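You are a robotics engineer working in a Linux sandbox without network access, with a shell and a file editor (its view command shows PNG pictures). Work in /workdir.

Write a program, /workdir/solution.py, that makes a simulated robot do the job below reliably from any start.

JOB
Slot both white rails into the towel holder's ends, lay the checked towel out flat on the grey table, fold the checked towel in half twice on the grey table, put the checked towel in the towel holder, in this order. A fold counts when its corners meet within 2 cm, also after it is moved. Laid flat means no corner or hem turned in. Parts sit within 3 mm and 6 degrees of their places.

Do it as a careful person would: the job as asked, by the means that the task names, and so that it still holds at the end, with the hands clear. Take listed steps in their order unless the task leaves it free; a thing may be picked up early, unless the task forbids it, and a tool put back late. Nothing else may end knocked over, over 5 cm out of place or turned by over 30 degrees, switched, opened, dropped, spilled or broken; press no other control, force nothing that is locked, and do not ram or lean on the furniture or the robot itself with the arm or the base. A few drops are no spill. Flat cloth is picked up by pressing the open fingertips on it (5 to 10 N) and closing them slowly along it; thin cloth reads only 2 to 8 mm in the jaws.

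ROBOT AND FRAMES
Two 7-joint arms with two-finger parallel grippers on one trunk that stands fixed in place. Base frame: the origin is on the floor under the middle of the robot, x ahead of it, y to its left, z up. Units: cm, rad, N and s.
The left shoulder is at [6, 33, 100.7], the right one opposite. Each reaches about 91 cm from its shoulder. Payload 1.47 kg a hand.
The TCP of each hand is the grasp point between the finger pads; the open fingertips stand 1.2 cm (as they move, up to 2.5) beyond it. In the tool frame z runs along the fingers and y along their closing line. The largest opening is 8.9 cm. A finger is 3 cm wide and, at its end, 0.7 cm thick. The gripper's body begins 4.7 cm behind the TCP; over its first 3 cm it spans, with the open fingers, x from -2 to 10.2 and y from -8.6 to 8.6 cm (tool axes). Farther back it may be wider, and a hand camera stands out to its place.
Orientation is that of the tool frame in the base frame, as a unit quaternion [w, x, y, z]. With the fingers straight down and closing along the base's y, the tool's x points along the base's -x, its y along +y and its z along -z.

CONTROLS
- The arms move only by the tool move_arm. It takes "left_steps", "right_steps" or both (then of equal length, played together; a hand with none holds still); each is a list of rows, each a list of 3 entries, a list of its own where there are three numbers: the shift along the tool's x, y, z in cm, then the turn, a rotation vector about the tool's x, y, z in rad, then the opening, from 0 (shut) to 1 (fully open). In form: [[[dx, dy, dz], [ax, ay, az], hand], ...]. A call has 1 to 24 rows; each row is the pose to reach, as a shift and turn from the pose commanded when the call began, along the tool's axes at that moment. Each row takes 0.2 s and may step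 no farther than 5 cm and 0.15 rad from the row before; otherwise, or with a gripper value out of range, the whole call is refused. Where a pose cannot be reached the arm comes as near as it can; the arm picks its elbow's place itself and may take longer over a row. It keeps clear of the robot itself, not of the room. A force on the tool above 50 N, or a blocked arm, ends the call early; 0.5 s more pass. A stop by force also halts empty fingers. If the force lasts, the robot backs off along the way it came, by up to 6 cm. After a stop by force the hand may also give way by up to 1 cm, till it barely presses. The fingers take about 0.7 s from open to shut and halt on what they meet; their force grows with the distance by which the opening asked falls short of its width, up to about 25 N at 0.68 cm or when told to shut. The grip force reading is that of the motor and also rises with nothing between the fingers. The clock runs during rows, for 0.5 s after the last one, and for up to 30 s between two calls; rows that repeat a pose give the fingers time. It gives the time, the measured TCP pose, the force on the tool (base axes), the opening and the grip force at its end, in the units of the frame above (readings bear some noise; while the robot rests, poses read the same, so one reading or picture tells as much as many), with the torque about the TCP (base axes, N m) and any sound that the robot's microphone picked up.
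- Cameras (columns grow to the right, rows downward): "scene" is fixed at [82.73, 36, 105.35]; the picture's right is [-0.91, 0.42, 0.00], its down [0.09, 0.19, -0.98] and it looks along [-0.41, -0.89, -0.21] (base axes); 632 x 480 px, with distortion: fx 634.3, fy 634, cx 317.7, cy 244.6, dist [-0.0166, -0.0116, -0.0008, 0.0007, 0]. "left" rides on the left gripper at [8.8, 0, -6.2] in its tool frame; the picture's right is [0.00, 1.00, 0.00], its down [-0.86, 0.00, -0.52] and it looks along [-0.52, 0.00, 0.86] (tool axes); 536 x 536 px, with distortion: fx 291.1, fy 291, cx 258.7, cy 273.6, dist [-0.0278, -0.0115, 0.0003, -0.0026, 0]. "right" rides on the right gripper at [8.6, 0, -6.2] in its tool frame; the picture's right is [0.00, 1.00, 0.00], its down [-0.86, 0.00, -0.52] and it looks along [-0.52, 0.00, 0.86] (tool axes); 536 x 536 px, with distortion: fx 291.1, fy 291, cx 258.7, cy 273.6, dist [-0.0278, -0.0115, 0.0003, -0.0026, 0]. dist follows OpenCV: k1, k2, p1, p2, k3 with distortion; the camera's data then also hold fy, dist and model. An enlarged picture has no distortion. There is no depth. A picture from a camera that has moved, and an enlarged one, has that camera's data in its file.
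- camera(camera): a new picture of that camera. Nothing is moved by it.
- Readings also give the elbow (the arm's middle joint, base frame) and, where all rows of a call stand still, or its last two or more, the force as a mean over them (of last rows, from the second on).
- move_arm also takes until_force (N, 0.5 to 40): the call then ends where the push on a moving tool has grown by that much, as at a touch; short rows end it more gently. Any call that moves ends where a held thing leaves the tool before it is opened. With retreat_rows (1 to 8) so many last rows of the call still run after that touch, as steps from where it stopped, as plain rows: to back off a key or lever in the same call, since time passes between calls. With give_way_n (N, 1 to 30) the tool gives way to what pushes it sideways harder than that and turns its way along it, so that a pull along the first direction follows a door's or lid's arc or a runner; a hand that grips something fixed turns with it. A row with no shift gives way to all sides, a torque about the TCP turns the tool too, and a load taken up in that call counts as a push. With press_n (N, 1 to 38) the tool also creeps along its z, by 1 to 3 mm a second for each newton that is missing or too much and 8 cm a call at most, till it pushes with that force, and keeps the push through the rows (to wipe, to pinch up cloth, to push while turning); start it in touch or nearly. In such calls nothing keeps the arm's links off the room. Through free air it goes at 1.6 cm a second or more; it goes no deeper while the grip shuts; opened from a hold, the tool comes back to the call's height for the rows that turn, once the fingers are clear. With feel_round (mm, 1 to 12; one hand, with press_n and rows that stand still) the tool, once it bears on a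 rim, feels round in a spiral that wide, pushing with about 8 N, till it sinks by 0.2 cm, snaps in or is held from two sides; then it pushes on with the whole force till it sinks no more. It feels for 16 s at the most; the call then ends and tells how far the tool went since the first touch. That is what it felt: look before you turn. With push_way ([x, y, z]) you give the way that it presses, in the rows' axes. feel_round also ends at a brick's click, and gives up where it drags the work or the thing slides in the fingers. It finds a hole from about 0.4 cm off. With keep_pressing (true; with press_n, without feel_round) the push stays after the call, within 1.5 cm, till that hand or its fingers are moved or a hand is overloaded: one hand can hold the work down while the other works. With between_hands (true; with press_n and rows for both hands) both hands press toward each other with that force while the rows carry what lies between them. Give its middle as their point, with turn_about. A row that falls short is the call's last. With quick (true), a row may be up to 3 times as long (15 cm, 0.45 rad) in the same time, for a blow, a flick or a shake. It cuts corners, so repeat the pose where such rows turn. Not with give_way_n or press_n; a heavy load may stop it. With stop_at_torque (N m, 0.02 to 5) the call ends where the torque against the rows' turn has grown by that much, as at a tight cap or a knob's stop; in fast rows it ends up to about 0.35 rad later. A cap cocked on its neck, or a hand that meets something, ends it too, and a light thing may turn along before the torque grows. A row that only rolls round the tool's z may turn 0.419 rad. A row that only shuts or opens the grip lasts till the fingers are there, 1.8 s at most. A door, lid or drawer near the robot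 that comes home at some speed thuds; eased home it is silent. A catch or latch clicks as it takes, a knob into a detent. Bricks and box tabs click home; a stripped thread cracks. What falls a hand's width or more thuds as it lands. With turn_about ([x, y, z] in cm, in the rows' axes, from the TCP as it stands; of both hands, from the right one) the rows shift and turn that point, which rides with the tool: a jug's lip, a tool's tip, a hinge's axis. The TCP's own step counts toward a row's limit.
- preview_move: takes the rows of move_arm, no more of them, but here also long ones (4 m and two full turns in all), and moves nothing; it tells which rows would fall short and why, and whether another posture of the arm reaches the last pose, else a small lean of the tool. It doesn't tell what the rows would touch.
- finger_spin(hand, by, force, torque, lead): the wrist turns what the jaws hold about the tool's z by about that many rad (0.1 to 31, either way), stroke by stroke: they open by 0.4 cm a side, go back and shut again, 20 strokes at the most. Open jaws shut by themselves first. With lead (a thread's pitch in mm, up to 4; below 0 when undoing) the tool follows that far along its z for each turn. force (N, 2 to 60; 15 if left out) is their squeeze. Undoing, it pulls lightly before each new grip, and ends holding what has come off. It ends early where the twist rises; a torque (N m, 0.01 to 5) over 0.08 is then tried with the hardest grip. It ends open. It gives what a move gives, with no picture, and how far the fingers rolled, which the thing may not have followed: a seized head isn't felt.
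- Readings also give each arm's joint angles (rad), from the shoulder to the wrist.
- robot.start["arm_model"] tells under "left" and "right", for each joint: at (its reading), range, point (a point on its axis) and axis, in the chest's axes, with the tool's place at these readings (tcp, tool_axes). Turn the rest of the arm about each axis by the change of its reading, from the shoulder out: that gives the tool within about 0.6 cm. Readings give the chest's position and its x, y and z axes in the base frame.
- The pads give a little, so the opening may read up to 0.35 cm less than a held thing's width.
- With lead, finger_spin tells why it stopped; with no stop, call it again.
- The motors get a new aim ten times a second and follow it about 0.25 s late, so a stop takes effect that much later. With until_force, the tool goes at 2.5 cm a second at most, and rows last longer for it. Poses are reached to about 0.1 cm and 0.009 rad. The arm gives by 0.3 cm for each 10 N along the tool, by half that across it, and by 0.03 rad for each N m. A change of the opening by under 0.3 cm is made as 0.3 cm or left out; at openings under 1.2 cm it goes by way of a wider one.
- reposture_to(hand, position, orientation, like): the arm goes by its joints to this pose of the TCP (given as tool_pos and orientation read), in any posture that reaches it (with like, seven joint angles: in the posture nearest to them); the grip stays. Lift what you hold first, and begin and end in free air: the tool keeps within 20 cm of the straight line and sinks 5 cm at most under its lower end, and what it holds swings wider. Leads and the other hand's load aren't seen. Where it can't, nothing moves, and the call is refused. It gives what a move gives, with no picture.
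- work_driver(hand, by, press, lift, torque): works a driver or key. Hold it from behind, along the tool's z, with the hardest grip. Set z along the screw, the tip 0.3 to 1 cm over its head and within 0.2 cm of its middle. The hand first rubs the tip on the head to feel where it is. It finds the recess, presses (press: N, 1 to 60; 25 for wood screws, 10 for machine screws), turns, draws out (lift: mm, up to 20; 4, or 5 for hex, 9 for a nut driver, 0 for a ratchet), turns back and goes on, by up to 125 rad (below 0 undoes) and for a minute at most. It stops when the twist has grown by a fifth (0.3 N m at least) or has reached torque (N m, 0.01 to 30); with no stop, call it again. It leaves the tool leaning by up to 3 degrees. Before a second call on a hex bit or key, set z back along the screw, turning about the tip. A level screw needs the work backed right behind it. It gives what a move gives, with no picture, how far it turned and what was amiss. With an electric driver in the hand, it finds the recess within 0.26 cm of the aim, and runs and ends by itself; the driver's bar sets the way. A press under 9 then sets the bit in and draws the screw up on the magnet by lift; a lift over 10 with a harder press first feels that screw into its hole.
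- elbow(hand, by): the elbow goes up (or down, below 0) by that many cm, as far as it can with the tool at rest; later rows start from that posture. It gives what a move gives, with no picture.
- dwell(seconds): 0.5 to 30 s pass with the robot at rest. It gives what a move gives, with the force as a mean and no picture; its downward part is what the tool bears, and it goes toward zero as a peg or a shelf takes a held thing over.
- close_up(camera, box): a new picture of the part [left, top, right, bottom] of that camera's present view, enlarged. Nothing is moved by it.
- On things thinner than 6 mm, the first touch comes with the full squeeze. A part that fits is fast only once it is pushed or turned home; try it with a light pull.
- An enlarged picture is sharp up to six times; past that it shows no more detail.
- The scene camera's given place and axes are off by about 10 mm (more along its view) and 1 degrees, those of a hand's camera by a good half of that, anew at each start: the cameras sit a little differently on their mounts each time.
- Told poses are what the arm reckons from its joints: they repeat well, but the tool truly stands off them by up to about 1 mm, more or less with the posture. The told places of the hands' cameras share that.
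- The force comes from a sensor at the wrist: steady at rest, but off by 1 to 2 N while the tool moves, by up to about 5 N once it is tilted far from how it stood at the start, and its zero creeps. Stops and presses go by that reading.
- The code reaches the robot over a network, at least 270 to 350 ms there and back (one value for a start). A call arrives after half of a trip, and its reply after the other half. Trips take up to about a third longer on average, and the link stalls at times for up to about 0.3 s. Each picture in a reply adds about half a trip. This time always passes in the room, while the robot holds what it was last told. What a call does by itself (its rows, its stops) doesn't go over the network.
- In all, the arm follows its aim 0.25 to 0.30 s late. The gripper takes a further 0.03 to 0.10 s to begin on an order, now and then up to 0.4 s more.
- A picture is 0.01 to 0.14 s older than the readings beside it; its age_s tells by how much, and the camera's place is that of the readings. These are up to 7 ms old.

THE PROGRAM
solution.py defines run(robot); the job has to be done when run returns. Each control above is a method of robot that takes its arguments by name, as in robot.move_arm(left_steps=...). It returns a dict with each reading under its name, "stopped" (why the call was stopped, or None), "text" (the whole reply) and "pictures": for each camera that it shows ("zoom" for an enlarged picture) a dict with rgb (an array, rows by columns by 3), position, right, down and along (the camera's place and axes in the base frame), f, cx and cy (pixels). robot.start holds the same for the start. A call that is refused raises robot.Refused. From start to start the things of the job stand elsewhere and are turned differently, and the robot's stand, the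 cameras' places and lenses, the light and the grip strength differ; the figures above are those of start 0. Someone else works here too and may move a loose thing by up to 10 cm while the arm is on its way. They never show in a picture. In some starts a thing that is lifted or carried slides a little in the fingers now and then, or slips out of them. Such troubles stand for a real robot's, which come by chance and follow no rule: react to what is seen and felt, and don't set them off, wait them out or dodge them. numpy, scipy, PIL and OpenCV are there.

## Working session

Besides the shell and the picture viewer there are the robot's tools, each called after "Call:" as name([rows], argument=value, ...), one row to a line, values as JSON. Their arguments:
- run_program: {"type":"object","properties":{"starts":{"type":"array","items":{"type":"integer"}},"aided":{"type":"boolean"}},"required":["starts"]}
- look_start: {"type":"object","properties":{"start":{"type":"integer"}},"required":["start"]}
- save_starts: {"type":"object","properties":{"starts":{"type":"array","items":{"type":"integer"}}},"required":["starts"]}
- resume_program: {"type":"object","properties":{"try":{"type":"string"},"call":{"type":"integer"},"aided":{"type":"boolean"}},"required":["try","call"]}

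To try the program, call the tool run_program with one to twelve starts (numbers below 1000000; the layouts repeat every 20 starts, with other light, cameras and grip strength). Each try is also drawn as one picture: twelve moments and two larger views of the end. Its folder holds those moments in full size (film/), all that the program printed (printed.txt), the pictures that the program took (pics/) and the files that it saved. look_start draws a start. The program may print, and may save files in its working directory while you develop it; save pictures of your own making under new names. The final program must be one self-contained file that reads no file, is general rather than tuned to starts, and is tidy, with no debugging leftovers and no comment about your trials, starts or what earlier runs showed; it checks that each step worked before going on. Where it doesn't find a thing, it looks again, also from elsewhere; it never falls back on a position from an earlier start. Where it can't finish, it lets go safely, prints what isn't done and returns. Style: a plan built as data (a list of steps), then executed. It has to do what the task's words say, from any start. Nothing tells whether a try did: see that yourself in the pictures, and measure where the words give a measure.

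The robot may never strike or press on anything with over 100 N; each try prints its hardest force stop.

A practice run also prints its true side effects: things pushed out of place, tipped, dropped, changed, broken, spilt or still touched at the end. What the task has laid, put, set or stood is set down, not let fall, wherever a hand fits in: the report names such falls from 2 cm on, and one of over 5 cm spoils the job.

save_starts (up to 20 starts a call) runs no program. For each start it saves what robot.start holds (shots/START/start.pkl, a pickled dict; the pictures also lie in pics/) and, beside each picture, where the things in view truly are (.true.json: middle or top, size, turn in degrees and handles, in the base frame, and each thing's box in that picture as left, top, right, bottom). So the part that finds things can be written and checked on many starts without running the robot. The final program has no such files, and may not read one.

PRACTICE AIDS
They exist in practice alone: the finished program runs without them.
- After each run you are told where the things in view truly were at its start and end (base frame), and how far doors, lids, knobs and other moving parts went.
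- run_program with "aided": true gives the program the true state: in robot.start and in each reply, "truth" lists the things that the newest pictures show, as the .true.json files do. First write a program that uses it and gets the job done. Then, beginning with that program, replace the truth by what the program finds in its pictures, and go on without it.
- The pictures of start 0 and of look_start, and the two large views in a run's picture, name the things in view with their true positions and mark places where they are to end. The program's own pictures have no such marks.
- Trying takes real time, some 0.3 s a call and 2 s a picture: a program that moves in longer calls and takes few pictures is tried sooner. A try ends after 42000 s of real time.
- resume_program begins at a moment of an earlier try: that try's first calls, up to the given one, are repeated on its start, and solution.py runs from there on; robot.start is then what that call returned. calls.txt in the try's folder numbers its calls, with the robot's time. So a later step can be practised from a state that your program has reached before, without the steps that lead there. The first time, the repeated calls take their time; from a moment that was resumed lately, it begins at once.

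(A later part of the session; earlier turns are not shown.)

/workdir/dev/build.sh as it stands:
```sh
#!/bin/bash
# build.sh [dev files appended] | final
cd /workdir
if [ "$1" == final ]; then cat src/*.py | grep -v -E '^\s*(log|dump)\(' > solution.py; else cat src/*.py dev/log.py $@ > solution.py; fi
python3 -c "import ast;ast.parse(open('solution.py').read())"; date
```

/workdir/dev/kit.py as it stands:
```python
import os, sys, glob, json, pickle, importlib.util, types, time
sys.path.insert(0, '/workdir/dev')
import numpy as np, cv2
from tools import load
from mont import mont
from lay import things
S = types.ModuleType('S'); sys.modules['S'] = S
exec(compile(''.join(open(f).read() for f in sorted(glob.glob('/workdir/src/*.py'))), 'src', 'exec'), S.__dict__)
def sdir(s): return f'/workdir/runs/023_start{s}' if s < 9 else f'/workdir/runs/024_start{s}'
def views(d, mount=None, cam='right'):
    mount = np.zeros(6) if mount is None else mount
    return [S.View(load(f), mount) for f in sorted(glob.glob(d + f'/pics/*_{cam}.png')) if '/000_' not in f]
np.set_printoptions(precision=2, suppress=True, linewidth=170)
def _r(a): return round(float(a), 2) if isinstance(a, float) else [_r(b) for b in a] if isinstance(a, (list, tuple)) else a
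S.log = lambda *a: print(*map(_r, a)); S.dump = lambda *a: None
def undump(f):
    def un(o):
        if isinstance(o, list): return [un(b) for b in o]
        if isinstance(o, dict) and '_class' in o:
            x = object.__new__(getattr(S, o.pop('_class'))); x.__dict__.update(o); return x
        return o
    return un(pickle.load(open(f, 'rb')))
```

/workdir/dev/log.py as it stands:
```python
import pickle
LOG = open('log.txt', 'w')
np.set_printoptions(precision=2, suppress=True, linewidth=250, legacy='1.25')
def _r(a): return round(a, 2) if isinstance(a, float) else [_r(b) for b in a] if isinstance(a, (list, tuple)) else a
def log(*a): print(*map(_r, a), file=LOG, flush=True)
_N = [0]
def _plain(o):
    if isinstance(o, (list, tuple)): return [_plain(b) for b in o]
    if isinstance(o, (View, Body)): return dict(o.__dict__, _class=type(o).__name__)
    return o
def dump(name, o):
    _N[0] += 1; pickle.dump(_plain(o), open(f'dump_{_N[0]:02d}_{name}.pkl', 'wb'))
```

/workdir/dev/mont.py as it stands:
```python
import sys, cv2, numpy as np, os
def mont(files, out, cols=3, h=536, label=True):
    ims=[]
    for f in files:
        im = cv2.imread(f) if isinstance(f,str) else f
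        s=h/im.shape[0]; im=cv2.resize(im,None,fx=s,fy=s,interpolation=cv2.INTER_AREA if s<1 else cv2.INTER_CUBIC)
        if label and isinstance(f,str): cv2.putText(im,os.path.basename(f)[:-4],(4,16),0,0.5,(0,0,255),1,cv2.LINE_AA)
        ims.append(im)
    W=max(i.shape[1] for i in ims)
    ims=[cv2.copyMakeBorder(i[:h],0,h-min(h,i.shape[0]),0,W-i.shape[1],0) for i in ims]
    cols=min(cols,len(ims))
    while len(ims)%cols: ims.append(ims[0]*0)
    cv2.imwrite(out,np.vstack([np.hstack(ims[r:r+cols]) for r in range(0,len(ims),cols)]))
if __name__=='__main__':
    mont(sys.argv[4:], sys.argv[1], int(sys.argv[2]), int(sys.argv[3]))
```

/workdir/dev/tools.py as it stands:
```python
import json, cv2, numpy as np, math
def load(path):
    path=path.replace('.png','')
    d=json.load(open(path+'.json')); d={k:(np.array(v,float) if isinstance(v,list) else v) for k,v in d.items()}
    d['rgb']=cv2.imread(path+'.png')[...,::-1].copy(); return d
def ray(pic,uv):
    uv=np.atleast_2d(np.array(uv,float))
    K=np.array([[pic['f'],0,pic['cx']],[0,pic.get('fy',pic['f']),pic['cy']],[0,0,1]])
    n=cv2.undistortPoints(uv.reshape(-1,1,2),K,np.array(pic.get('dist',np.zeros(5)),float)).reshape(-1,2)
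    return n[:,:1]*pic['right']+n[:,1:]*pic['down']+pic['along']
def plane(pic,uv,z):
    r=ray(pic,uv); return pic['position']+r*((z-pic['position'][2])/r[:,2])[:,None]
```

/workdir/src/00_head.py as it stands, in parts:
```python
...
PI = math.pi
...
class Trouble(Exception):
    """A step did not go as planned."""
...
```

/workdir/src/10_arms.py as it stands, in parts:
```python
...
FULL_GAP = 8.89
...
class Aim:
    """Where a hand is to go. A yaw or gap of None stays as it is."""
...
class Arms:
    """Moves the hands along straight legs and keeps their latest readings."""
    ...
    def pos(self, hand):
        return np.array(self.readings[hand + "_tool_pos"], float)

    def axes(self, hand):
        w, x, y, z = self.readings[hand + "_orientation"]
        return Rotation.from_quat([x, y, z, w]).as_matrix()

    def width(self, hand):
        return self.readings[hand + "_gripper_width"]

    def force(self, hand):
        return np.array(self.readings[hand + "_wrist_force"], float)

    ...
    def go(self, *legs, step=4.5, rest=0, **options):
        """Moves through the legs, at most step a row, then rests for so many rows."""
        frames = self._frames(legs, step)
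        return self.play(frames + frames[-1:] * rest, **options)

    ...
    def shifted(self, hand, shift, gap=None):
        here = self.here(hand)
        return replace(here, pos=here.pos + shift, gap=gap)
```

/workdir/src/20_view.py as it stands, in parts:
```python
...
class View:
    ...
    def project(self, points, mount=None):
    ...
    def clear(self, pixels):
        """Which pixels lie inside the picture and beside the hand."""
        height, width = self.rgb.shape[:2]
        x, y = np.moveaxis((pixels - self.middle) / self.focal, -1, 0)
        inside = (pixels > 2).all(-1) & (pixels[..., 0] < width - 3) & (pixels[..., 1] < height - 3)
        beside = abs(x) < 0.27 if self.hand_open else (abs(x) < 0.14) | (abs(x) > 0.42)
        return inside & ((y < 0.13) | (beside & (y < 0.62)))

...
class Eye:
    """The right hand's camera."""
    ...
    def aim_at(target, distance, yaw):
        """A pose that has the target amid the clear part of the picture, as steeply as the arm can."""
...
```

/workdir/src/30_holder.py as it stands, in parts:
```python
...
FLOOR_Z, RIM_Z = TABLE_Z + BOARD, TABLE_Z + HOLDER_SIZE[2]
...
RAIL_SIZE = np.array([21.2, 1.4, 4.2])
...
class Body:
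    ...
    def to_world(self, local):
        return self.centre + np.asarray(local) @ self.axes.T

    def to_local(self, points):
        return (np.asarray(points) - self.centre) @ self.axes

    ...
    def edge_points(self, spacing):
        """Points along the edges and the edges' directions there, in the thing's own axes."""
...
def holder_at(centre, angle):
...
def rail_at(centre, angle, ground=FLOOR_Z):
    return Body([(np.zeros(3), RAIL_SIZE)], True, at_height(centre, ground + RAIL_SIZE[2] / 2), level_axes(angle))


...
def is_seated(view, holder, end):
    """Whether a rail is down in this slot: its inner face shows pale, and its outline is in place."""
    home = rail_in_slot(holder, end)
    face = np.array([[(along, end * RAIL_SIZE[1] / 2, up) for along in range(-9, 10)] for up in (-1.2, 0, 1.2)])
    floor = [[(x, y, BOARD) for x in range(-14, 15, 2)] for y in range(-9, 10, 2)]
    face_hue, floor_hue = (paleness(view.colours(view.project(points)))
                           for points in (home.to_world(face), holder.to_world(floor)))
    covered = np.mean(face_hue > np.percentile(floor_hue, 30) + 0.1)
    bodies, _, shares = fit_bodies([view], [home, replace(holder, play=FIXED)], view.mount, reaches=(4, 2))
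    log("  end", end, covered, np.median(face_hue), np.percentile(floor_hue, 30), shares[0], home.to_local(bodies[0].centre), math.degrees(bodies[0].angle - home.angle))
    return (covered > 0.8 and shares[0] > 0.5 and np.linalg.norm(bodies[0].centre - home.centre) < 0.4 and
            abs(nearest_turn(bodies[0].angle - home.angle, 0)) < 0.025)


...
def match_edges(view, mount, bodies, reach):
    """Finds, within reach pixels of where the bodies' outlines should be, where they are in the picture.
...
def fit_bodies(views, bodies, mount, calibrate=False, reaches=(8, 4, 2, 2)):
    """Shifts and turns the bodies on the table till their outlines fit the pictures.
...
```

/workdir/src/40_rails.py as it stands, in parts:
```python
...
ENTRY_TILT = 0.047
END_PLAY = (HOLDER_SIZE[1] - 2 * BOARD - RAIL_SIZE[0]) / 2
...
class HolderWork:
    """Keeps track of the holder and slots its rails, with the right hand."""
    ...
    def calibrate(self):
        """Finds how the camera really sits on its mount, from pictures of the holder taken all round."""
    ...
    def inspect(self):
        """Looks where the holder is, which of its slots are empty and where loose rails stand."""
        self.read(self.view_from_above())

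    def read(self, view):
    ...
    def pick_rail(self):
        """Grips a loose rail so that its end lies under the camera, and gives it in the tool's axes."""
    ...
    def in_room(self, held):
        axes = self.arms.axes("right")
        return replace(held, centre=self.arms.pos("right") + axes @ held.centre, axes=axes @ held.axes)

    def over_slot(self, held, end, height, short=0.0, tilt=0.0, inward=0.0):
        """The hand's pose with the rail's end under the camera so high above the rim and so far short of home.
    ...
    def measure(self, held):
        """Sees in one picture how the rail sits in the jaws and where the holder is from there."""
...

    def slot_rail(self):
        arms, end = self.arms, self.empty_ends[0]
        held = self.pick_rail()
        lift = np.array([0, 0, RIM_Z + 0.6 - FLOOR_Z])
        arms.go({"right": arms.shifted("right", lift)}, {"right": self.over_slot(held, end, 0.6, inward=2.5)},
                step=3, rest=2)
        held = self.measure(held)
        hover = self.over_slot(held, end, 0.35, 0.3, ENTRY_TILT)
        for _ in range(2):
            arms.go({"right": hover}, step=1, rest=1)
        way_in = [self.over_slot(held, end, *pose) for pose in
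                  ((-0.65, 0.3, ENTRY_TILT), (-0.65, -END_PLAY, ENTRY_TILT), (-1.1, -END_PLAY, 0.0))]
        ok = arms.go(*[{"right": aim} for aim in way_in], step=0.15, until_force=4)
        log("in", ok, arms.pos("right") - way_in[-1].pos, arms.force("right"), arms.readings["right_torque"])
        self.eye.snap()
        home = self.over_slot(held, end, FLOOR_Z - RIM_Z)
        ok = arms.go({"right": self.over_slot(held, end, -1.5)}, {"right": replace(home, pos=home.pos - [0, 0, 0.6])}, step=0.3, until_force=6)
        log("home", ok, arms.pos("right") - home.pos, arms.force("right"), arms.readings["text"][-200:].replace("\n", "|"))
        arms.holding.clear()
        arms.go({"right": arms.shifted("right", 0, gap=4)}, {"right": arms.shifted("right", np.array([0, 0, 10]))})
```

```bash
cd /workdir; python3 - <<'E'
p='src/30_holder.py'; s=open(p).read()
s=s.replace("np.percentile(floor_hue, 30) + 0.1)","np.percentile(floor_hue, 30) + 0.07)").replace("covered > 0.8","covered > 0.6")
open(p,'w').write(s)
p='src/40_rails.py'; s=open(p).read()
a=s.index("    def slot_rail")
s=s[:a]+'''    def push_home(self, held, end, inward):
        """Dips one end of the rail into its slot, sets it against the wall, levels it and lowers it."""
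        arms = self.arms
        hover = self.over_slot(held, end, 0.35, 0.3, ENTRY_TILT, inward)
        arms.go({"right": hover}, step=1, rest=1)
        arms.go({"right": hover}, rest=1)
        way_in = [{"right": self.over_slot(held, end, *pose, inward)} for pose in
                  ((-0.65, 0.3, ENTRY_TILT), (-0.65, -END_PLAY / 2, ENTRY_TILT), (-1.1, -END_PLAY / 2, 0.0))]
        ok = arms.go(*way_in, step=0.15, until_force=5)
        log("in", ok, arms.pos("right") - way_in[-1]["right"].pos, arms.force("right"), arms.readings["right_torque"])
        home = self.over_slot(held, end, FLOOR_Z - RIM_Z, inward=inward)
        if arms.pos("right")[2] < way_in[-1]["right"].pos[2] + 0.5:
            ok = arms.go({"right": self.over_slot(held, end, -1.5, inward=inward)},
                    {"right": replace(home, pos=home.pos - [0, 0, 0.8])}, step=0.3, until_force=7)
        log("home", ok, arms.pos("right") - home.pos, arms.force("right"))
        return arms.pos("right")[2] < home.pos[2] + 0.35

    def slot_rail(self):
        arms, rail = self.arms, self.loose[0]
        end = max(self.empty_ends, key=lambda end: end * self.holder.to_local(rail.centre)[0])
        held = self.pick_rail()
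        for inward in (0.0, 0.12, -0.12):
            lift = RIM_Z + 0.6 + RAIL_SIZE[2] / 2 - self.in_room(held).centre[2]
            arms.go({"right": arms.shifted("right", np.array([0, 0, lift]))},
                    {"right": self.over_slot(held, end, 0.6, inward=2.5)}, step=1.5, rest=2)
            held = self.measure(held)
            if self.push_home(held, end, inward):
                break
        else:
            raise Trouble("the rail does not go into its slot")
        arms.holding.clear()
        arms.go({"right": arms.shifted("right", 0, gap=4)}, {"right": arms.shifted("right", np.array([0, 0, 10]))})


'''
open(p,'w').write(s)
E
cat > dev/r1.py <<'E'
def run(robot):
    arms = Arms(robot); eye = Eye(arms); work = HolderWork(arms, eye)
    arms.go({'left': Aim([28, 38, 108], PI, FULL_GAP), 'right': eye.aim_at([50, -48, 74], 55, PI / 2)})
    for k in range(5):
        try:
            if not eye.mount.any(): work.calibrate()
            work.inspect()
            if not work.empty_ends or not work.loose: break
            work.slot_rail()
        except Trouble as t:
            log('TROUBLE', repr(t), arms.readings['t'], arms.width('right'))
            arms.holding.clear()
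            arms.go({"right": arms.shifted("right", 0, gap=4)}, {"right": arms.shifted("right", np.array([0, 0, 10]))})
    log('END', work.empty_ends, len(work.loose), arms.readings['t'])
E
bash dev/build.sh dev/r1.py
```

```text
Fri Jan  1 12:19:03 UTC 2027
```

Call:
run_program(starts=[20,21,22,23,25,26,27,28,30,31,33,35], aided=true)

```text
start 20: the program ran to its end; ended at 100 s after 48 calls; force stops 0; side effects: none; picture: runs/027_start20/film.png
truly, at the start (base frame, cm): towel holder middle [51.0, -52.2, 76.5], turned -93.0 degrees; white rail middle [51.2, -48.6, 76.9], turned -3.0 degrees; white rail middle [50.8, -55.8, 76.9], turned -3.0 degrees; checked towel middle [56.0, -15.1, 76.3], its own corners [[46.2, -16.8, 74.1], [52.9, -24.6, 74.9], [69.2, -6.7, 74.1], [50.2, -18.6, 78.7]], 18% lying open; grey table top [68.5, -28.0, 74.0], turned 90.0 degrees; towel holder top [51.0, -52.2, 74.8], turned -93.0 degrees
truly, at the end (base frame, cm): towel holder middle [49.6, -52.4, 76.5], turned -95.0 degrees; white rail middle [34.2, -51.0, 76.9], turned -95.0 degrees; white rail middle [65.1, -53.7, 76.9], turned -95.0 degrees; checked towel middle [56.0, -15.1, 76.3], its own corners [[46.2, -16.8, 74.1], [52.9, -24.6, 74.9], [69.2, -6.7, 74.1], [50.2, -18.6, 78.7]], 18% lying open; grey table top [68.5, -28.0, 74.0], turned 90.0 degrees; towel holder top [49.6, -52.4, 74.8], turned -95.0 degrees

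start 21: the program ran to its end; ended at 92 s after 43 calls; force stops 0; side effects: none; picture: runs/027_start21/film.png
truly, at the start (base frame, cm): towel holder middle [42.1, -55.4, 76.5], turned 78.0 degrees; white rail middle [41.4, -58.9, 76.9], turned 168.0 degrees; white rail middle [42.8, -51.9, 76.9], turned 168.0 degrees; checked towel middle [46.0, -20.1, 76.3], its own corners [[36.2, -21.8, 74.1], [42.9, -29.6, 74.9], [59.2, -11.7, 74.1], [40.2, -23.6, 78.7]], 18% lying open; grey table top [58.5, -33.0, 74.0], turned 90.0 degrees; towel holder top [42.1, -55.4, 74.8], turned 78.0 degrees; laundry tub middle [48.2, 17.5, 78.2], turned -79.0 degrees
truly, at the end (base frame, cm): towel holder middle [42.1, -55.5, 76.5], turned 78.0 degrees; white rail middle [57.3, -58.6, 76.9], turned 78.0 degrees; white rail middle [26.9, -52.3, 76.9], turned 78.0 degrees; checked towel middle [46.0, -20.1, 76.3], its own corners [[36.2, -21.8, 74.1], [42.9, -29.6, 74.9], [59.2, -11.7, 74.1], [40.2, -23.6, 78.7]], 18% lying open; grey table top [58.5, -33.0, 74.0], turned 90.0 degrees; towel holder top [42.1, -55.5, 74.8], turned 78.0 degrees; laundry tub middle [48.2, 17.5, 78.2], turned -79.0 degrees

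start 22: the program ran to its end; ended at 147 s after 72 calls; force stops 0; side effects: none; picture: runs/027_start22/film.png
truly, at the start (base frame, cm): towel holder middle [44.4, -49.7, 76.5], turned 161.0 degrees; white rail middle [47.8, -50.8, 76.9], turned -109.0 degrees; white rail middle [40.9, -48.6, 76.9], turned -109.0 degrees; checked towel middle [51.0, -15.1, 76.3], its own corners [[41.2, -16.8, 74.1], [47.9, -24.6, 74.9], [64.2, -6.7, 74.1], [45.2, -18.6, 78.7]], 18% lying open; grey table top [63.5, -28.0, 74.0], turned 90.0 degrees; towel holder top [44.4, -49.7, 74.8], turned 161.0 degrees; laundry tub middle [73.4, 18.7, 78.2], turned -100.0 degrees
truly, at the end (base frame, cm): towel holder middle [43.6, -51.0, 76.5], turned 158.0 degrees; white rail middle [50.6, -30.1, 74.7], turned -33.0 degrees; white rail middle [48.6, -37.5, 79.0], turned -16.0 degrees; checked towel middle [51.0, -15.1, 76.3], its own corners [[41.2, -16.8, 74.1], [47.9, -24.6, 74.9], [64.2, -6.7, 74.1], [45.2, -18.6, 78.7]], 18% lying open; grey table top [63.5, -28.0, 74.0], turned 90.0 degrees; towel holder top [43.6, -51.0, 74.8], turned 158.0 degrees; teal t-shirt middle [65.6, -86.8, 77.6], its own corners (two of the hem, then the upper outer ends) [[67.0, -95.0, 74.6], [65.2, -88.1, 74.5], [76.0, -82.1, 74.5], [58.2, -92.5, 74.5]], the middle of its top edge [68.1, -79.0, 75.0], 19% lying open; laundry tub middle [66.5, -87.6, 78.2], turned -90.0 degrees

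start 23: the program ran to its end; ended at 113 s after 52 calls; force stops 0; side effects: none; picture: runs/027_start23/film.png
truly, at the start (base frame, cm): towel holder middle [49.5, -47.7, 76.5], turned 12.0 degrees; white rail middle [46.0, -48.4, 76.9], turned 102.0 degrees; white rail middle [53.0, -46.9, 76.9], turned 102.0 degrees; checked towel middle [46.0, -10.1, 76.3], its own corners [[36.2, -11.8, 74.1], [42.9, -19.6, 74.9], [59.2, -1.7, 74.1], [40.2, -13.6, 78.7]], 18% lying open; grey table top [58.5, -23.0, 74.0], turned 90.0 degrees; towel holder top [49.5, -47.7, 74.8], turned 12.0 degrees
truly, at the end (base frame, cm): towel holder middle [49.5, -47.7, 76.5], turned 12.0 degrees; white rail middle [52.8, -62.9, 76.9], turned -167.0 degrees; white rail middle [46.1, -32.5, 76.9], turned -167.0 degrees; checked towel middle [46.0, -10.1, 76.3], its own corners [[36.2, -11.8, 74.1], [42.9, -19.6, 74.9], [59.2, -1.7, 74.1], [40.2, -13.6, 78.7]], 18% lying open; grey table top [58.5, -23.0, 74.0], turned 90.0 degrees; towel holder top [49.5, -47.7, 74.8], turned 12.0 degrees; laundry tub middle [49.3, 24.9, 78.2], turned -104.0 degrees

start 25: the program ran to its end; ended at 91 s after 43 calls; force stops 0; side effects: none; picture: runs/027_start25/film.png
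truly, at the start (base frame, cm): towel holder middle [48.4, -42.4, 76.5], turned 83.0 degrees; white rail middle [48.0, -46.0, 76.9], turned 173.0 degrees; white rail middle [48.8, -38.9, 76.9], turned 173.0 degrees; checked towel middle [56.0, -10.1, 76.3], its own corners [[46.2, -11.8, 74.1], [52.9, -19.6, 74.9], [69.2, -1.7, 74.1], [50.2, -13.6, 78.7]], 18% lying open; grey table top [68.5, -23.0, 74.0], turned 90.0 degrees; towel holder top [48.4, -42.4, 74.8], turned 83.0 degrees
truly, at the end (base frame, cm): towel holder middle [48.5, -42.6, 76.5], turned 83.0 degrees; white rail middle [33.0, -40.7, 76.9], turned 83.0 degrees; white rail middle [64.0, -44.3, 76.9], turned 83.0 degrees; checked towel middle [56.0, -10.1, 76.3], its own corners [[46.2, -11.8, 74.1], [52.9, -19.6, 74.9], [69.2, -1.7, 74.1], [50.2, -13.6, 78.7]], 18% lying open; grey table top [68.5, -23.0, 74.0], turned 90.0 degrees; towel holder top [48.5, -42.6, 74.8], turned 83.0 degrees

start 26: the program ran to its end; ended at 94 s after 43 calls; force stops 0; side effects: none; picture: runs/027_start26/film.png
truly, at the start (base frame, cm): towel holder middle [47.6, -45.7, 76.5], turned 161.0 degrees; white rail middle [51.0, -46.9, 76.9], turned -109.0 degrees; white rail middle [44.2, -44.5, 76.9], turned -109.0 degrees; checked towel middle [46.0, -10.2, 76.3], its own corners [[36.2, -11.8, 74.1], [42.9, -19.6, 74.9], [59.2, -1.7, 74.1], [40.2, -13.6, 78.7]], 18% lying open; grey table top [58.5, -23.0, 74.0], turned 90.0 degrees; towel holder top [47.6, -45.7, 74.8], turned 161.0 degrees
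truly, at the end (base frame, cm): towel holder middle [47.7, -45.8, 76.5], turned 161.0 degrees; white rail middle [52.7, -31.0, 76.9], turned 161.0 degrees; white rail middle [42.6, -60.5, 76.9], turned 161.0 degrees; checked towel middle [46.0, -10.2, 76.3], its own corners [[36.2, -11.8, 74.1], [42.9, -19.6, 74.9], [59.2, -1.7, 74.1], [40.2, -13.6, 78.7]], 18% lying open; grey table top [58.5, -23.0, 74.0], turned 90.0 degrees; towel holder top [47.7, -45.8, 74.8], turned 161.0 degrees; laundry tub middle [58.3, 28.5, 78.2], turned -65.0 degrees

start 27: the program ran to its end; ended at 96 s after 43 calls; force stops 0; side effects: none; picture: runs/027_start27/film.png
truly, at the start (base frame, cm): towel holder middle [59.2, -48.1, 76.5], turned -143.0 degrees; white rail middle [62.1, -45.9, 76.9], turned -53.0 degrees; white rail middle [56.3, -50.2, 76.9], turned -53.0 degrees; checked towel middle [61.0, -10.1, 76.3], its own corners [[51.2, -11.8, 74.1], [57.9, -19.6, 74.9], [74.2, -1.7, 74.1], [55.2, -13.6, 78.7]], 18% lying open; grey table top [73.5, -23.0, 74.0], turned 90.0 degrees; towel holder top [59.2, -48.1, 74.8], turned -143.0 degrees
truly, at the end (base frame, cm): towel holder middle [59.3, -48.0, 76.5], turned -143.0 degrees; white rail middle [68.7, -60.4, 76.9], turned 37.0 degrees; white rail middle [49.9, -35.6, 76.9], turned 37.0 degrees; checked towel middle [61.0, -10.1, 76.3], its own corners [[51.2, -11.8, 74.1], [57.9, -19.6, 74.9], [74.2, -1.7, 74.1], [55.2, -13.6, 78.7]], 18% lying open; grey table top [73.5, -23.0, 74.0], turned 90.0 degrees; towel holder top [59.3, -48.0, 74.8], turned -143.0 degrees

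start 28: the program ran to its end; ended at 95 s after 43 calls; force stops 0; side effects: none; picture: runs/027_start28/film.png
truly, at the start (base frame, cm): towel holder middle [55.4, -29.6, 76.5], turned -128.0 degrees; white rail middle [57.6, -26.7, 76.9], turned -38.0 degrees; white rail middle [53.2, -32.5, 76.9], turned -38.0 degrees; checked towel middle [61.0, -0.2, 76.3], its own corners [[51.2, -1.8, 74.1], [57.9, -9.6, 74.9], [74.2, 8.3, 74.1], [55.2, -3.6, 78.7]], 18% lying open; grey table top [73.5, -13.0, 74.0], turned 90.0 degrees; towel holder top [55.4, -29.6, 74.8], turned -128.0 degrees
truly, at the end (base frame, cm): towel holder middle [55.5, -29.6, 76.5], turned -127.0 degrees; white rail middle [43.2, -20.2, 76.9], turned 53.0 degrees; white rail middle [67.8, -39.1, 76.9], turned 53.0 degrees; checked towel middle [61.0, -0.2, 76.3], its own corners [[51.2, -1.8, 74.1], [57.9, -9.6, 74.9], [74.2, 8.3, 74.1], [55.2, -3.6, 78.7]], 18% lying open; grey table top [73.5, -13.0, 74.0], turned 90.0 degrees; towel holder top [55.5, -29.6, 74.8], turned -127.0 degrees

start 30: the program ran to its end; ended at 97 s after 43 calls; force stops 0; side effects: none; picture: runs/027_start30/film.png
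truly, at the start (base frame, cm): towel holder middle [56.7, -55.3, 76.5], turned -102.0 degrees; white rail middle [57.5, -51.8, 76.9], turned -12.0 degrees; white rail middle [56.0, -58.8, 76.9], turned -12.0 degrees; checked towel middle [51.0, -20.2, 76.3], its own corners [[41.2, -21.8, 74.1], [47.9, -29.6, 74.9], [64.2, -11.7, 74.1], [45.2, -23.6, 78.7]], 18% lying open; grey table top [63.5, -33.0, 74.0], turned 90.0 degrees; towel holder top [56.7, -55.3, 74.8], turned -102.0 degrees
truly, at the end (base frame, cm): towel holder middle [56.7, -55.4, 76.5], turned -102.0 degrees; white rail middle [72.0, -58.5, 76.9], turned -102.0 degrees; white rail middle [41.5, -52.1, 76.9], turned -102.0 degrees; checked towel middle [51.0, -20.2, 76.3], its own corners [[41.2, -21.8, 74.1], [47.9, -29.6, 74.9], [64.2, -11.7, 74.1], [45.2, -23.6, 78.7]], 18% lying open; grey table top [63.5, -33.0, 74.0], turned 90.0 degrees; towel holder top [56.7, -55.4, 74.8], turned -102.0 degrees

start 31: the program ran to its end; ended at 97 s after 43 calls; force stops 0; side effects: none; picture: runs/027_start31/film.png
truly, at the start (base frame, cm): towel holder middle [55.1, -57.5, 76.5], turned 88.0 degrees; white rail middle [55.0, -61.1, 76.9], turned 178.0 degrees; white rail middle [55.2, -53.9, 76.9], turned 178.0 degrees; checked towel middle [56.0, -20.1, 76.3], its own corners [[46.2, -21.8, 74.1], [52.9, -29.6, 74.9], [69.2, -11.7, 74.1], [50.2, -23.6, 78.7]], 18% lying open; grey table top [68.5, -33.0, 74.0], turned 90.0 degrees; towel holder top [55.1, -57.5, 74.8], turned 88.0 degrees
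truly, at the end (base frame, cm): towel holder middle [55.0, -57.6, 76.5], turned 88.0 degrees; white rail middle [70.6, -58.1, 76.9], turned 88.0 degrees; white rail middle [39.5, -57.0, 76.9], turned 88.0 degrees; checked towel middle [56.0, -20.1, 76.3], its own corners [[46.2, -21.8, 74.1], [52.9, -29.6, 74.9], [69.2, -11.7, 74.1], [50.2, -23.6, 78.7]], 18% lying open; grey table top [68.5, -33.0, 74.0], turned 90.0 degrees; towel holder top [55.0, -57.6, 74.8], turned 88.0 degrees

start 33: the program ran to its end; ended at 93 s after 43 calls; force stops 0; side effects: none; picture: runs/027_start33/film.png
truly, at the start (base frame, cm): towel holder middle [47.0, -60.3, 76.5], turned 171.0 degrees; white rail middle [50.5, -60.9, 76.9], turned -99.0 degrees; white rail middle [43.4, -59.7, 76.9], turned -99.0 degrees; checked towel middle [46.0, -25.2, 76.3], its own corners [[36.2, -26.8, 74.1], [42.9, -34.6, 74.9], [59.2, -16.7, 74.1], [40.2, -28.6, 78.7]], 18% lying open; grey table top [58.5, -38.0, 74.0], turned 90.0 degrees; towel holder top [47.0, -60.3, 74.8], turned 171.0 degrees; laundry tub middle [54.3, 8.7, 78.2], turned -79.0 degrees
truly, at the end (base frame, cm): towel holder middle [47.0, -60.3, 76.5], turned 171.0 degrees; white rail middle [49.7, -45.0, 76.9], turned -9.0 degrees; white rail middle [44.4, -75.7, 76.9], turned -10.0 degrees; checked towel middle [46.0, -25.2, 76.3], its own corners [[36.2, -26.8, 74.1], [42.9, -34.6, 74.9], [59.2, -16.7, 74.1], [40.2, -28.6, 78.7]], 18% lying open; grey table top [58.5, -38.0, 74.0], turned 90.0 degrees; towel holder top [47.0, -60.3, 74.8], turned 171.0 degrees

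start 35: the program ran to its end; ended at 89 s after 43 calls; force stops 0; side effects: none; picture: runs/027_start35/film.png
truly, at the start (base frame, cm): towel holder middle [56.2, -51.6, 76.5], turned -74.0 degrees; white rail middle [55.2, -48.2, 76.9], turned 16.0 degrees; white rail middle [57.2, -55.1, 76.9], turned 16.0 degrees; checked towel middle [51.0, -10.2, 76.3], its own corners [[41.2, -11.8, 74.1], [47.9, -19.6, 74.9], [64.2, -1.7, 74.1], [45.2, -13.6, 78.7]], 18% lying open; grey table top [63.5, -23.0, 74.0], turned 90.0 degrees; towel holder top [56.2, -51.6, 74.8], turned -74.0 degrees
truly, at the end (base frame, cm): towel holder middle [56.2, -51.6, 76.5], turned -74.0 degrees; white rail middle [41.3, -55.9, 76.9], turned -74.0 degrees; white rail middle [71.1, -47.2, 76.9], turned -74.0 degrees; checked towel middle [51.0, -10.2, 76.3], its own corners [[41.2, -11.8, 74.1], [47.9, -19.6, 74.9], [64.2, -1.7, 74.1], [45.2, -13.6, 78.7]], 18% lying open; grey table top [63.5, -23.0, 74.0], turned 90.0 degrees; towel holder top [56.2, -51.6, 74.8], turned -74.0 degrees; teal t-shirt middle [65.6, -81.8, 77.6], its own corners (two of the hem, then the upper outer ends) [[66.9, -90.0, 74.6], [65.2, -83.1, 74.5], [76.0, -77.1, 74.5], [58.1, -87.5, 74.5]], the middle of its top edge [68.1, -74.0, 75.0], 19% lying open
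```

```bash
cd /workdir; for s in 20 22 23; do echo == $s; grep -v "  end" runs/027_start$s/log.txt | cut -c1-200; done; grep -h -E "^(in|home) " runs/027_start{21,25,26,27,28,30,31,33,35}/log.txt | cut -c1-70 | paste - - ; python3 dev/mont.py tmp/m.png 6 330 $(ls runs/027_start22/pics/*_right.png | tail -n +8 | head -18)
```

```text
== 20
calibrated [ 0.   -0.    0.   -0.07  0.19 -0.68] [0.99, 0.8, 0.88] [ 51.26 -52.31  74.  ] -3.4
inspect [0.97, 0.62, 0.57] [ 51.25 -52.31  74.  ] [array([ 0.06, -3.6 ,  2.9 ]), array([0.07, 3.61, 2.9 ])]
near [1.0, 0.97, 0.99] [-0.05  0.01  0.  ] [-0.04 -0.02  0.  ]
held [0.84, 1.0] [-0.25  0.16 -0.03] [ 0.   -0.31  0.13] [-0.08 -0.03  0.02] [-0.1  -0.11 -0.09]
in True [ 0.02 -0.04  0.  ] [ 0.2  0.  -1. ] [0.0, 0.04, 0.01]
home False [ 0.03  0.06 -0.05] [ 0.4 -0.2  0.2]
inspect [0.94, 0.53] [ 51.21 -52.29  74.  ] [array([0.15, 3.61, 2.9 ])]
near [1.0, 0.94] [-0.03 -0.02  0.  ] [ 0.09 -0.02  0.  ]
held [0.75, 0.95] [-0.21  0.19 -2.53] [ 0.01 12.4   0.2 ] [ 0.08 -0.02  0.01] [ 0.12 -0.04  0.25]
in False [0.02 0.01 1.15] [-0.4  0.4  3.1] [-0.06, 0.06, -0.02]
home False [ 0.02 -0.04  4.25] [-0.4  0.4  3.1]
held [0.65, 0.92] [ 0.05 -0.03 -0.01] [ 0.   -2.2   0.03] [-1.49 -0.2   0.05] [-0.28 -0.14 -1.93]
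in True [-0.06 -0.02 -0.02] [ 0.3  0.  -0.9] [-0.02, 0.05, -0.01]
home False [-0.02 -0.03  0.05] [0.  0.5 1. ]
inspect [0.71] [ 49.66 -52.43  74.  ] []
END [] 0 99.4
== 22
calibrated [ 0.   -0.   -0.01  0.81  0.55  0.65] [0.96, 0.99, 1.0] [ 44.3  -49.68  74.  ] 71.38
inspect [0.94, 0.98, 1.0] [ 44.27 -49.67  74.  ] [array([ 0.02, -3.67,  2.9 ]), array([0.03, 3.56, 2.9 ])]
near [1.0, 1.0, 1.0] [ 0.04 -0.01  0.  ] [ 0.08 -0.03  0.  ]
held [0.73, 0.79] [-0.56  0.16 -0.32] [-0.01 -2.86 -0.87] [0.06 0.04 0.12] [-0.25  0.05 -0.33]
in True [0.07 0.01 0.18] [0.6 0.  1.8] [-0.11, -0.27, -0.01]
home False [-0.1   0.03  2.05] [-1.7  0.1  3.2]
held [0.78, 1.0] [ 0.32 -0.02  0.03] [  0.02 -11.7    0.2 ] [-0.11 -0.02  0.01] [0.04 0.03 0.45]
in False [-0.21  0.12  1.04] [-0.9  0.   2.6] [-0.03, -0.08, -0.01]
home False [-0.17  0.11  4.14] [-0.9  0.   2.6]
held [0.98, 0.74] [-0.05 -0.01 -0.15] [ 0.   -2.29  0.05] [ 0.45 -0.02 -0.01] [ 0.4  -0.05 -0.41]
in False [-0.13  0.12  0.93] [ 0.4 -0.1  0.2] [0.02, 0.04, 0.01]
home False [-0.08  0.1   4.03] [ 0.4 -0.1  0.2]
TROUBLE Trouble('the rail does not go into its slot') 75.1 1.39
inspect [0.87, 1.0, 1.0] [ 44.3  -49.22  74.  ] [array([0.03, 3.55, 2.9 ]), array([-17.75,  -0.26,   2.9 ])]
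near [1.0, 0.0, 0.81] [ 0.03 -0.04  0.  ] [ 0.1  -0.05  0.  ]
TROUBLE Slipped('stopped in row 7 (right hand): the held thing left the tool; the commanded pose is now the measured one') 93.3 0.0
inspect [0.87, 1.0, 0.58] [ 44.34 -49.26  74.  ] [array([-0.  ,  3.63,  2.9 ]), array([-17.7 ,  -0.79,   2.9 ])]
near [1.0, 0.0, 0.79] [0.03 0.   0.  ] [0.13 0.   0.  ]
held [0.73, 0.68] [-0.22  0.06 -0.46] [ 0.   -1.78  0.08] [-0.27  0.01  0.03] [-0.16 -0.02  0.23]
in True [ 0.02 -0.02  0.09] [0.5 0.  2. ] [0.01, 0.29, 0.05]
home False [-0.15  0.04  2.02] [ 0.   0.1 -0.9]
held [0.66, 0.25] [0.5  0.13 0.01] [-0.01  8.55 -0.27] [0.59 0.11 0.09] [ 0.03 -0.01 -3.61]
TROUBLE Trouble('the rail and its slot could not be made out') 127.0 1.39
inspect [0.92, 0.83, 1.0] [ 43.51 -51.04  74.  ] [array([15.37,  0.72,  2.9 ]), array([-17.71,   1.11,   2.9 ])]
near [0.08, 0.0, 0.94] [0.24 0.5  0.  ] [0.11 0.06 0.  ]
TROUBLE Trouble('the rail is no longer where it was') 135.7 8.87
inspect [0.78, 1.0] [ 43.46 -51.18  74.  ] [array([-17.51,   1.59,   2.9 ])]
near [0.08, 1.0] [-0.01  0.32  0.  ] [ 0.16 -0.02  0.  ]
TROUBLE Trouble('the rail is no longer where it was') 144.4 8.87
END [-1] 1 147.2
== 23
calibrated [-0.02  0.01  0.    0.54  0.1   0.21] [0.99, 0.98, 0.95] [ 49.36 -47.67  74.  ] -77.86
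inspect [0.96, 0.97, 1.0] [ 49.35 -47.67  74.  ] [array([-0.01,  3.61,  2.9 ]), array([-0.01, -3.59,  2.9 ])]
near [1.0, 1.0, 1.0] [-0.05 -0.03  0.  ] [-0.08 -0.04  0.  ]
held [0.94, 1.0] [-0.09 -0.03 -0.15] [-0.01 -0.79 -0.5 ] [ 0.02 -0.03  0.01] [-0.18  0.16 -0.03]
in True [ 0.02  0.1  -0.03] [ 0.6  0.  -0.5] [-0.02, 0.06, 0.0]
home False [-0.   -0.04 -0.22] [ 0.7  0.4 -0.2]
inspect [0.93, 1.0] [ 49.35 -47.64  74.  ] [array([-0.04, -3.58,  2.9 ])]
near [1.0, 0.54] [ 0.   -0.02  0.  ] [-0.15 -0.02  0.  ]
TROUBLE Slipped('stopped in row 7 (right hand): the held thing left the tool; the commanded pose is now the measured one') 75.6 0.0
inspect [0.92, 1.0] [ 49.34 -47.69  74.  ] [array([ 0.2 , -3.74,  2.9 ])]
near [1.0, 0.62] [-0.04  0.    0.  ] [-0.17  0.    0.  ]
held [0.91, 0.87] [-0.12 -0.04 -0.08] [-0.   -0.53 -0.12] [-0.02 -0.    0.1 ] [-0.01  0.15  0.01]
in True [ 0.07 -0.02 -0.01] [ 0.8  0.2 -0.5] [0.0, 0.09, -0.03]
home False [-0.08 -0.05 -0.15] [1.1 0.  0.3]
inspect [0.72] [ 49.4  -47.83  74.  ] []
END [] 0 112.1
in True [-0.03 -0.04 -0.03] [-0.3 -0.2 -0.2] [0.02, -0.05, -0.01]	home False [0.05 0.01 0.05] [-1.   0.1  1.5]
in True [-0.04 -0.08 -0.02] [-0.2 -0.1 -0.9] [0.0, -0.01, -0.01]	home False [0.06 0.01 0.17] [0.  0.  0.2]
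in True [ 0.06 -0.08  0.02] [-0.2  0.1 -0.6] [-0.05, -0.03, 0.01]	home False [ 0.    0.05 -0.13] [-0.4  0.1  0.4]
in True [-0.01 -0.01  0.03] [ 0.1  0.  -0.7] [-0.03, 0.01, -0.01]	home False [0.09 0.05 0.18] [0.  0.2 0.5]
in True [-0.02  0.01  0.08] [ 0.2 -0.2 -0.9] [0.03, 0.01, 0.0]	home False [ 0.02 -0.   -0.26] [0.  0.  0.1]
in True [0.04 0.02 0.01] [ 0.3 -0.1 -1.1] [0.01, 0.03, 0.0]	home False [ 0.02 -0.06 -0.19] [ 0.3 -0.3 -0.4]
in True [0.03 0.04 0.02] [-0.3 -0.2 -0.7] [0.05, -0.04, -0.02]	home False [ 0.04  0.03 -0.32] [-0.1 -0.2  0.4]
in True [0.01 0.   0.01] [ 0.  -0.4 -0.7] [0.07, -0.02, 0.0]	home False [ 0.   -0.05 -0.27] [-0.2 -0.2  0.7]
in True [ 0.05 -0.02 -0.  ] [-0.2  0.1 -0.7] [0.03, -0.01, 0.03]	home False [ 0.01 -0.02 -0.34] [0.  0.1 0.7]
in True [-0.05  0.07  0.08] [-0.1 -0.7 -0.4] [0.11, -0.01, 0.01]	home False [ 0.03 -0.07 -0.32] [-1.  -0.6  1.6]
in True [ 0.02 -0.03 -0.04] [-0.1  0.1 -0.6] [-0.04, -0.01, 0.01]	home False [ 0.01  0.02 -0.03] [0.  0.1 0. ]
in True [-0.05  0.   -0.05] [-0.1 -0.1 -0.6] [0.01, -0.02, 0.0]	home False [ 0.09  0.03 -0.19] [-0.1 -0.7  0.5]
in True [ 0.03 -0.02 -0.07] [ 0.1  0.1 -1.1] [-0.06, 0.09, 0.04]	home False [ 0.03 -0.03 -0.09] [-0.2  0.4  0.5]
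in True [ 0.03 -0.03 -0.09] [ 0.4  0.1 -0.8] [-0.03, 0.05, -0.01]	home False [-0.03 -0.02 -0.12] [-0.2  0.2 -0.1]
in True [-0.02 -0.01  0.04] [-0.1  0.3 -0.3] [-0.05, -0.02, 0.0]	home False [ 0.12 -0.03 -0.17] [ 0.1  0.1 -0.5]
in True [0.06 0.07 0.03] [ 0.1  0.4 -0.3] [-0.06, 0.0, 0.0]	home False [-0.03 -0.04 -0.1 ] [0.  0.6 0.4]
in True [ 0.02 -0.09  0.11] [-0.2 -0.1 -0.5] [0.0, -0.04, 0.02]	home False [ 0.03  0.   -0.09] [-0.2 -0.2  0.2]
in True [-0.03  0.01 -0.07] [-0.1  0.1 -1.1] [-0.02, -0.01, 0.01]	home False [ 0.05  0.02 -0.05] [-1.3  0.3  1.4]
```

View /workdir/tmp/m.png

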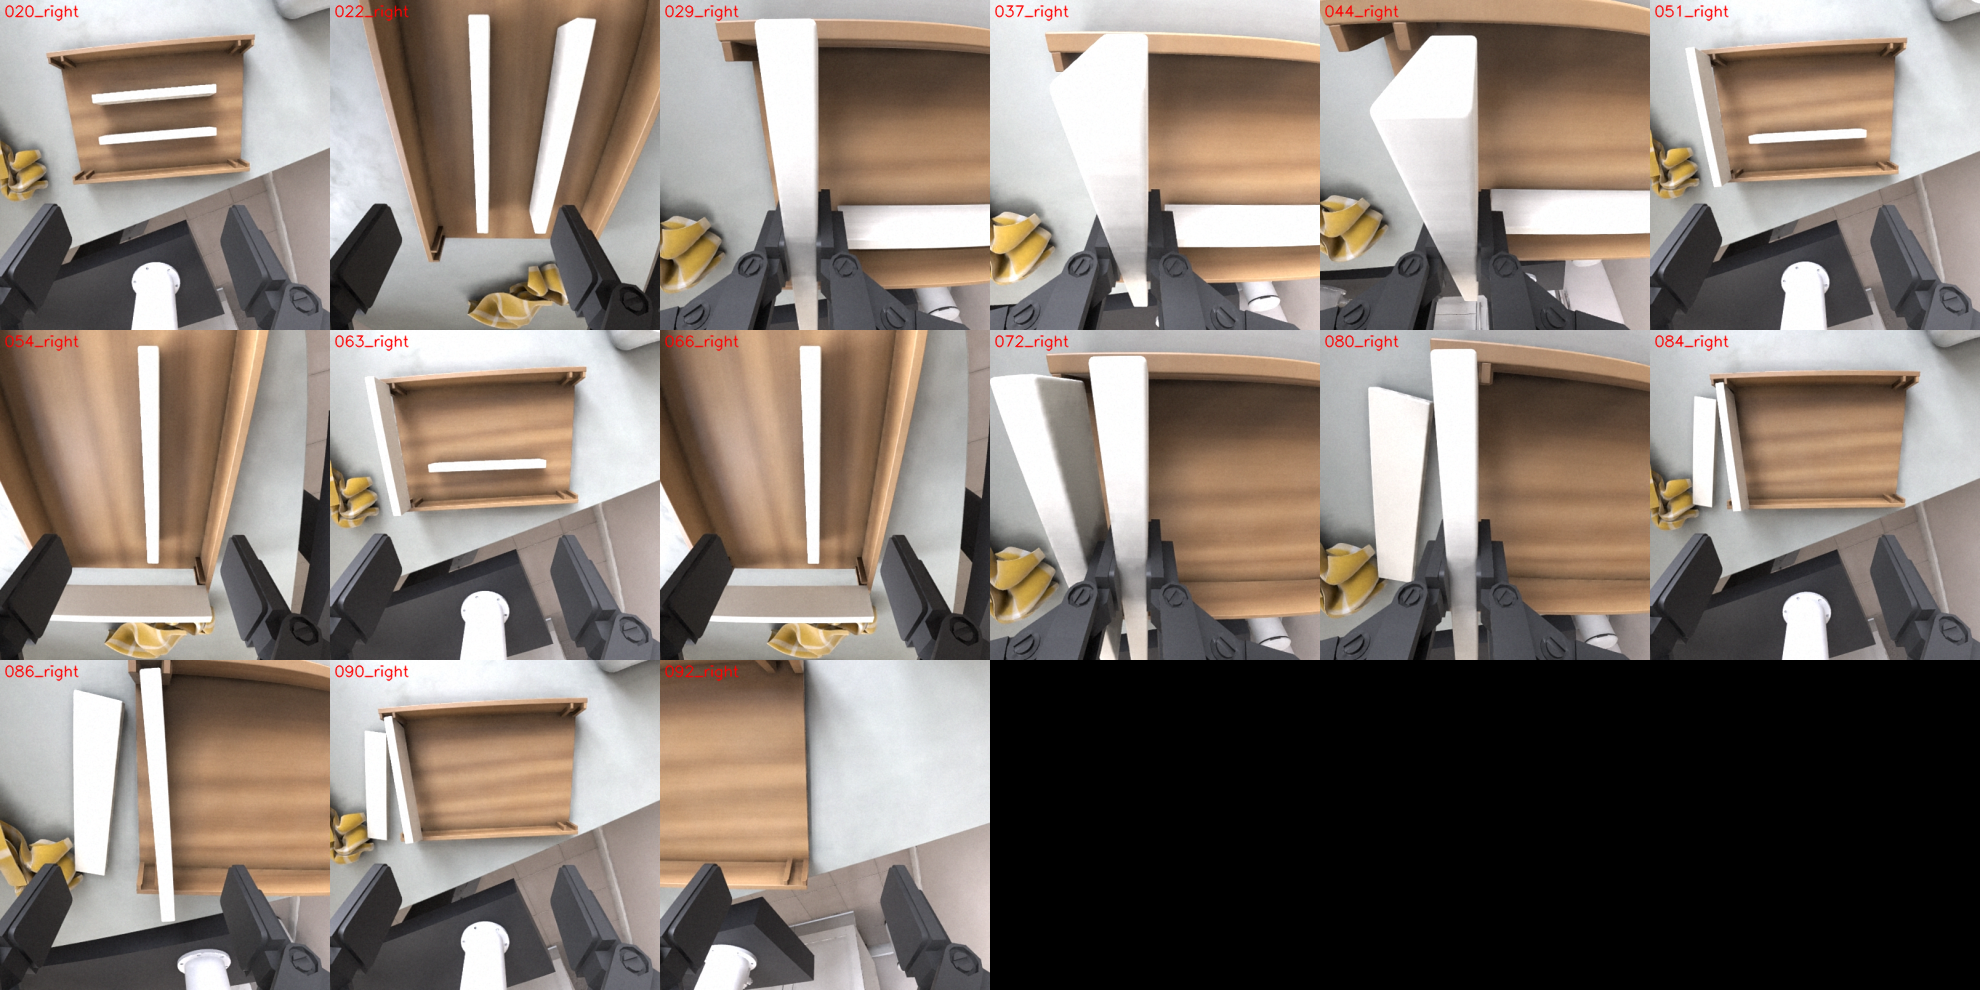

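```bash
cd /workdir/dev; cat > t7.py <<'E'
from kit import *
ims = []
for f in sys.argv[1:]:
    v, rail, holder = undump(f)
    rail = S.replace(S.rail_at((0, 0), 0), centre=rail.centre, axes=rail.axes, play=S.IN_JAWS)
    holder = S.replace(S.holder_at((0, 0), 0), centre=holder.centre, axes=holder.axes, play=S.CLOSE_BY)
    B, _, sh = S.fit_bodies([v], [rail, holder], v.mount, reaches=(40, 20, 10, 5, 2, 2))
    print(f[12:35], np.array(sh), rail.to_local(B[0].centre), np.degrees(S.Rotation.from_matrix(rail.axes.T @ B[0].axes).as_rotvec()), holder.to_local(B[1].centre), np.degrees(S.Rotation.from_matrix(holder.axes.T @ B[1].axes).as_rotvec()))
    if len(sys.argv) > 7: continue
    im = cv2.resize(v.rgb[..., ::-1], None, fx=2, fy=2, interpolation=cv2.INTER_CUBIC)
    for p in v.project(rail.to_world(rail.edge_points(.6)[0])): cv2.circle(im, tuple(np.int32(p * 2 + .5)), 2, (255, 0, 0), -1)
    for b, (loc, px, n, c) in zip(B, S.match_edges(v, v.mount, B, 2)):
        for p in v.project(b.to_world(b.edge_points(.6)[0])): cv2.circle(im, tuple(np.int32(p * 2 + .5)), 1, (0, 160, 0), -1)
        for p, q in zip(v.project(b.to_world(loc)), px): cv2.circle(im, tuple(np.int32(q * 2 + .5)), 3, (0, 0, 255), 1)
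    ims.append(im[:, 150:850])
if ims: mont(ims, '/workdir/tmp/m.png', 3, 1000)
E
python3 t7.py $(ls ../runs/027_start22/dump*held.pkl | sed -n '1p;2p;4p')
```

```text
start22/dump_01_held.pk [0.73 0.79] [-0.56  0.16 -0.32] [-0.01 -2.86 -0.87] [0.06 0.04 0.12] [-0.25  0.05 -0.33]
start22/dump_02_held.pk [0.78 1.  ] [ 0.32 -0.02  0.03] [  0.02 -11.7    0.2 ] [-0.11 -0.02  0.01] [0.04 0.03 0.45]
start22/dump_04_held.pk [0.73 0.68] [-0.22  0.06 -0.46] [ 0.   -1.78  0.08] [-0.27  0.01  0.03] [-0.16 -0.02  0.23]
```

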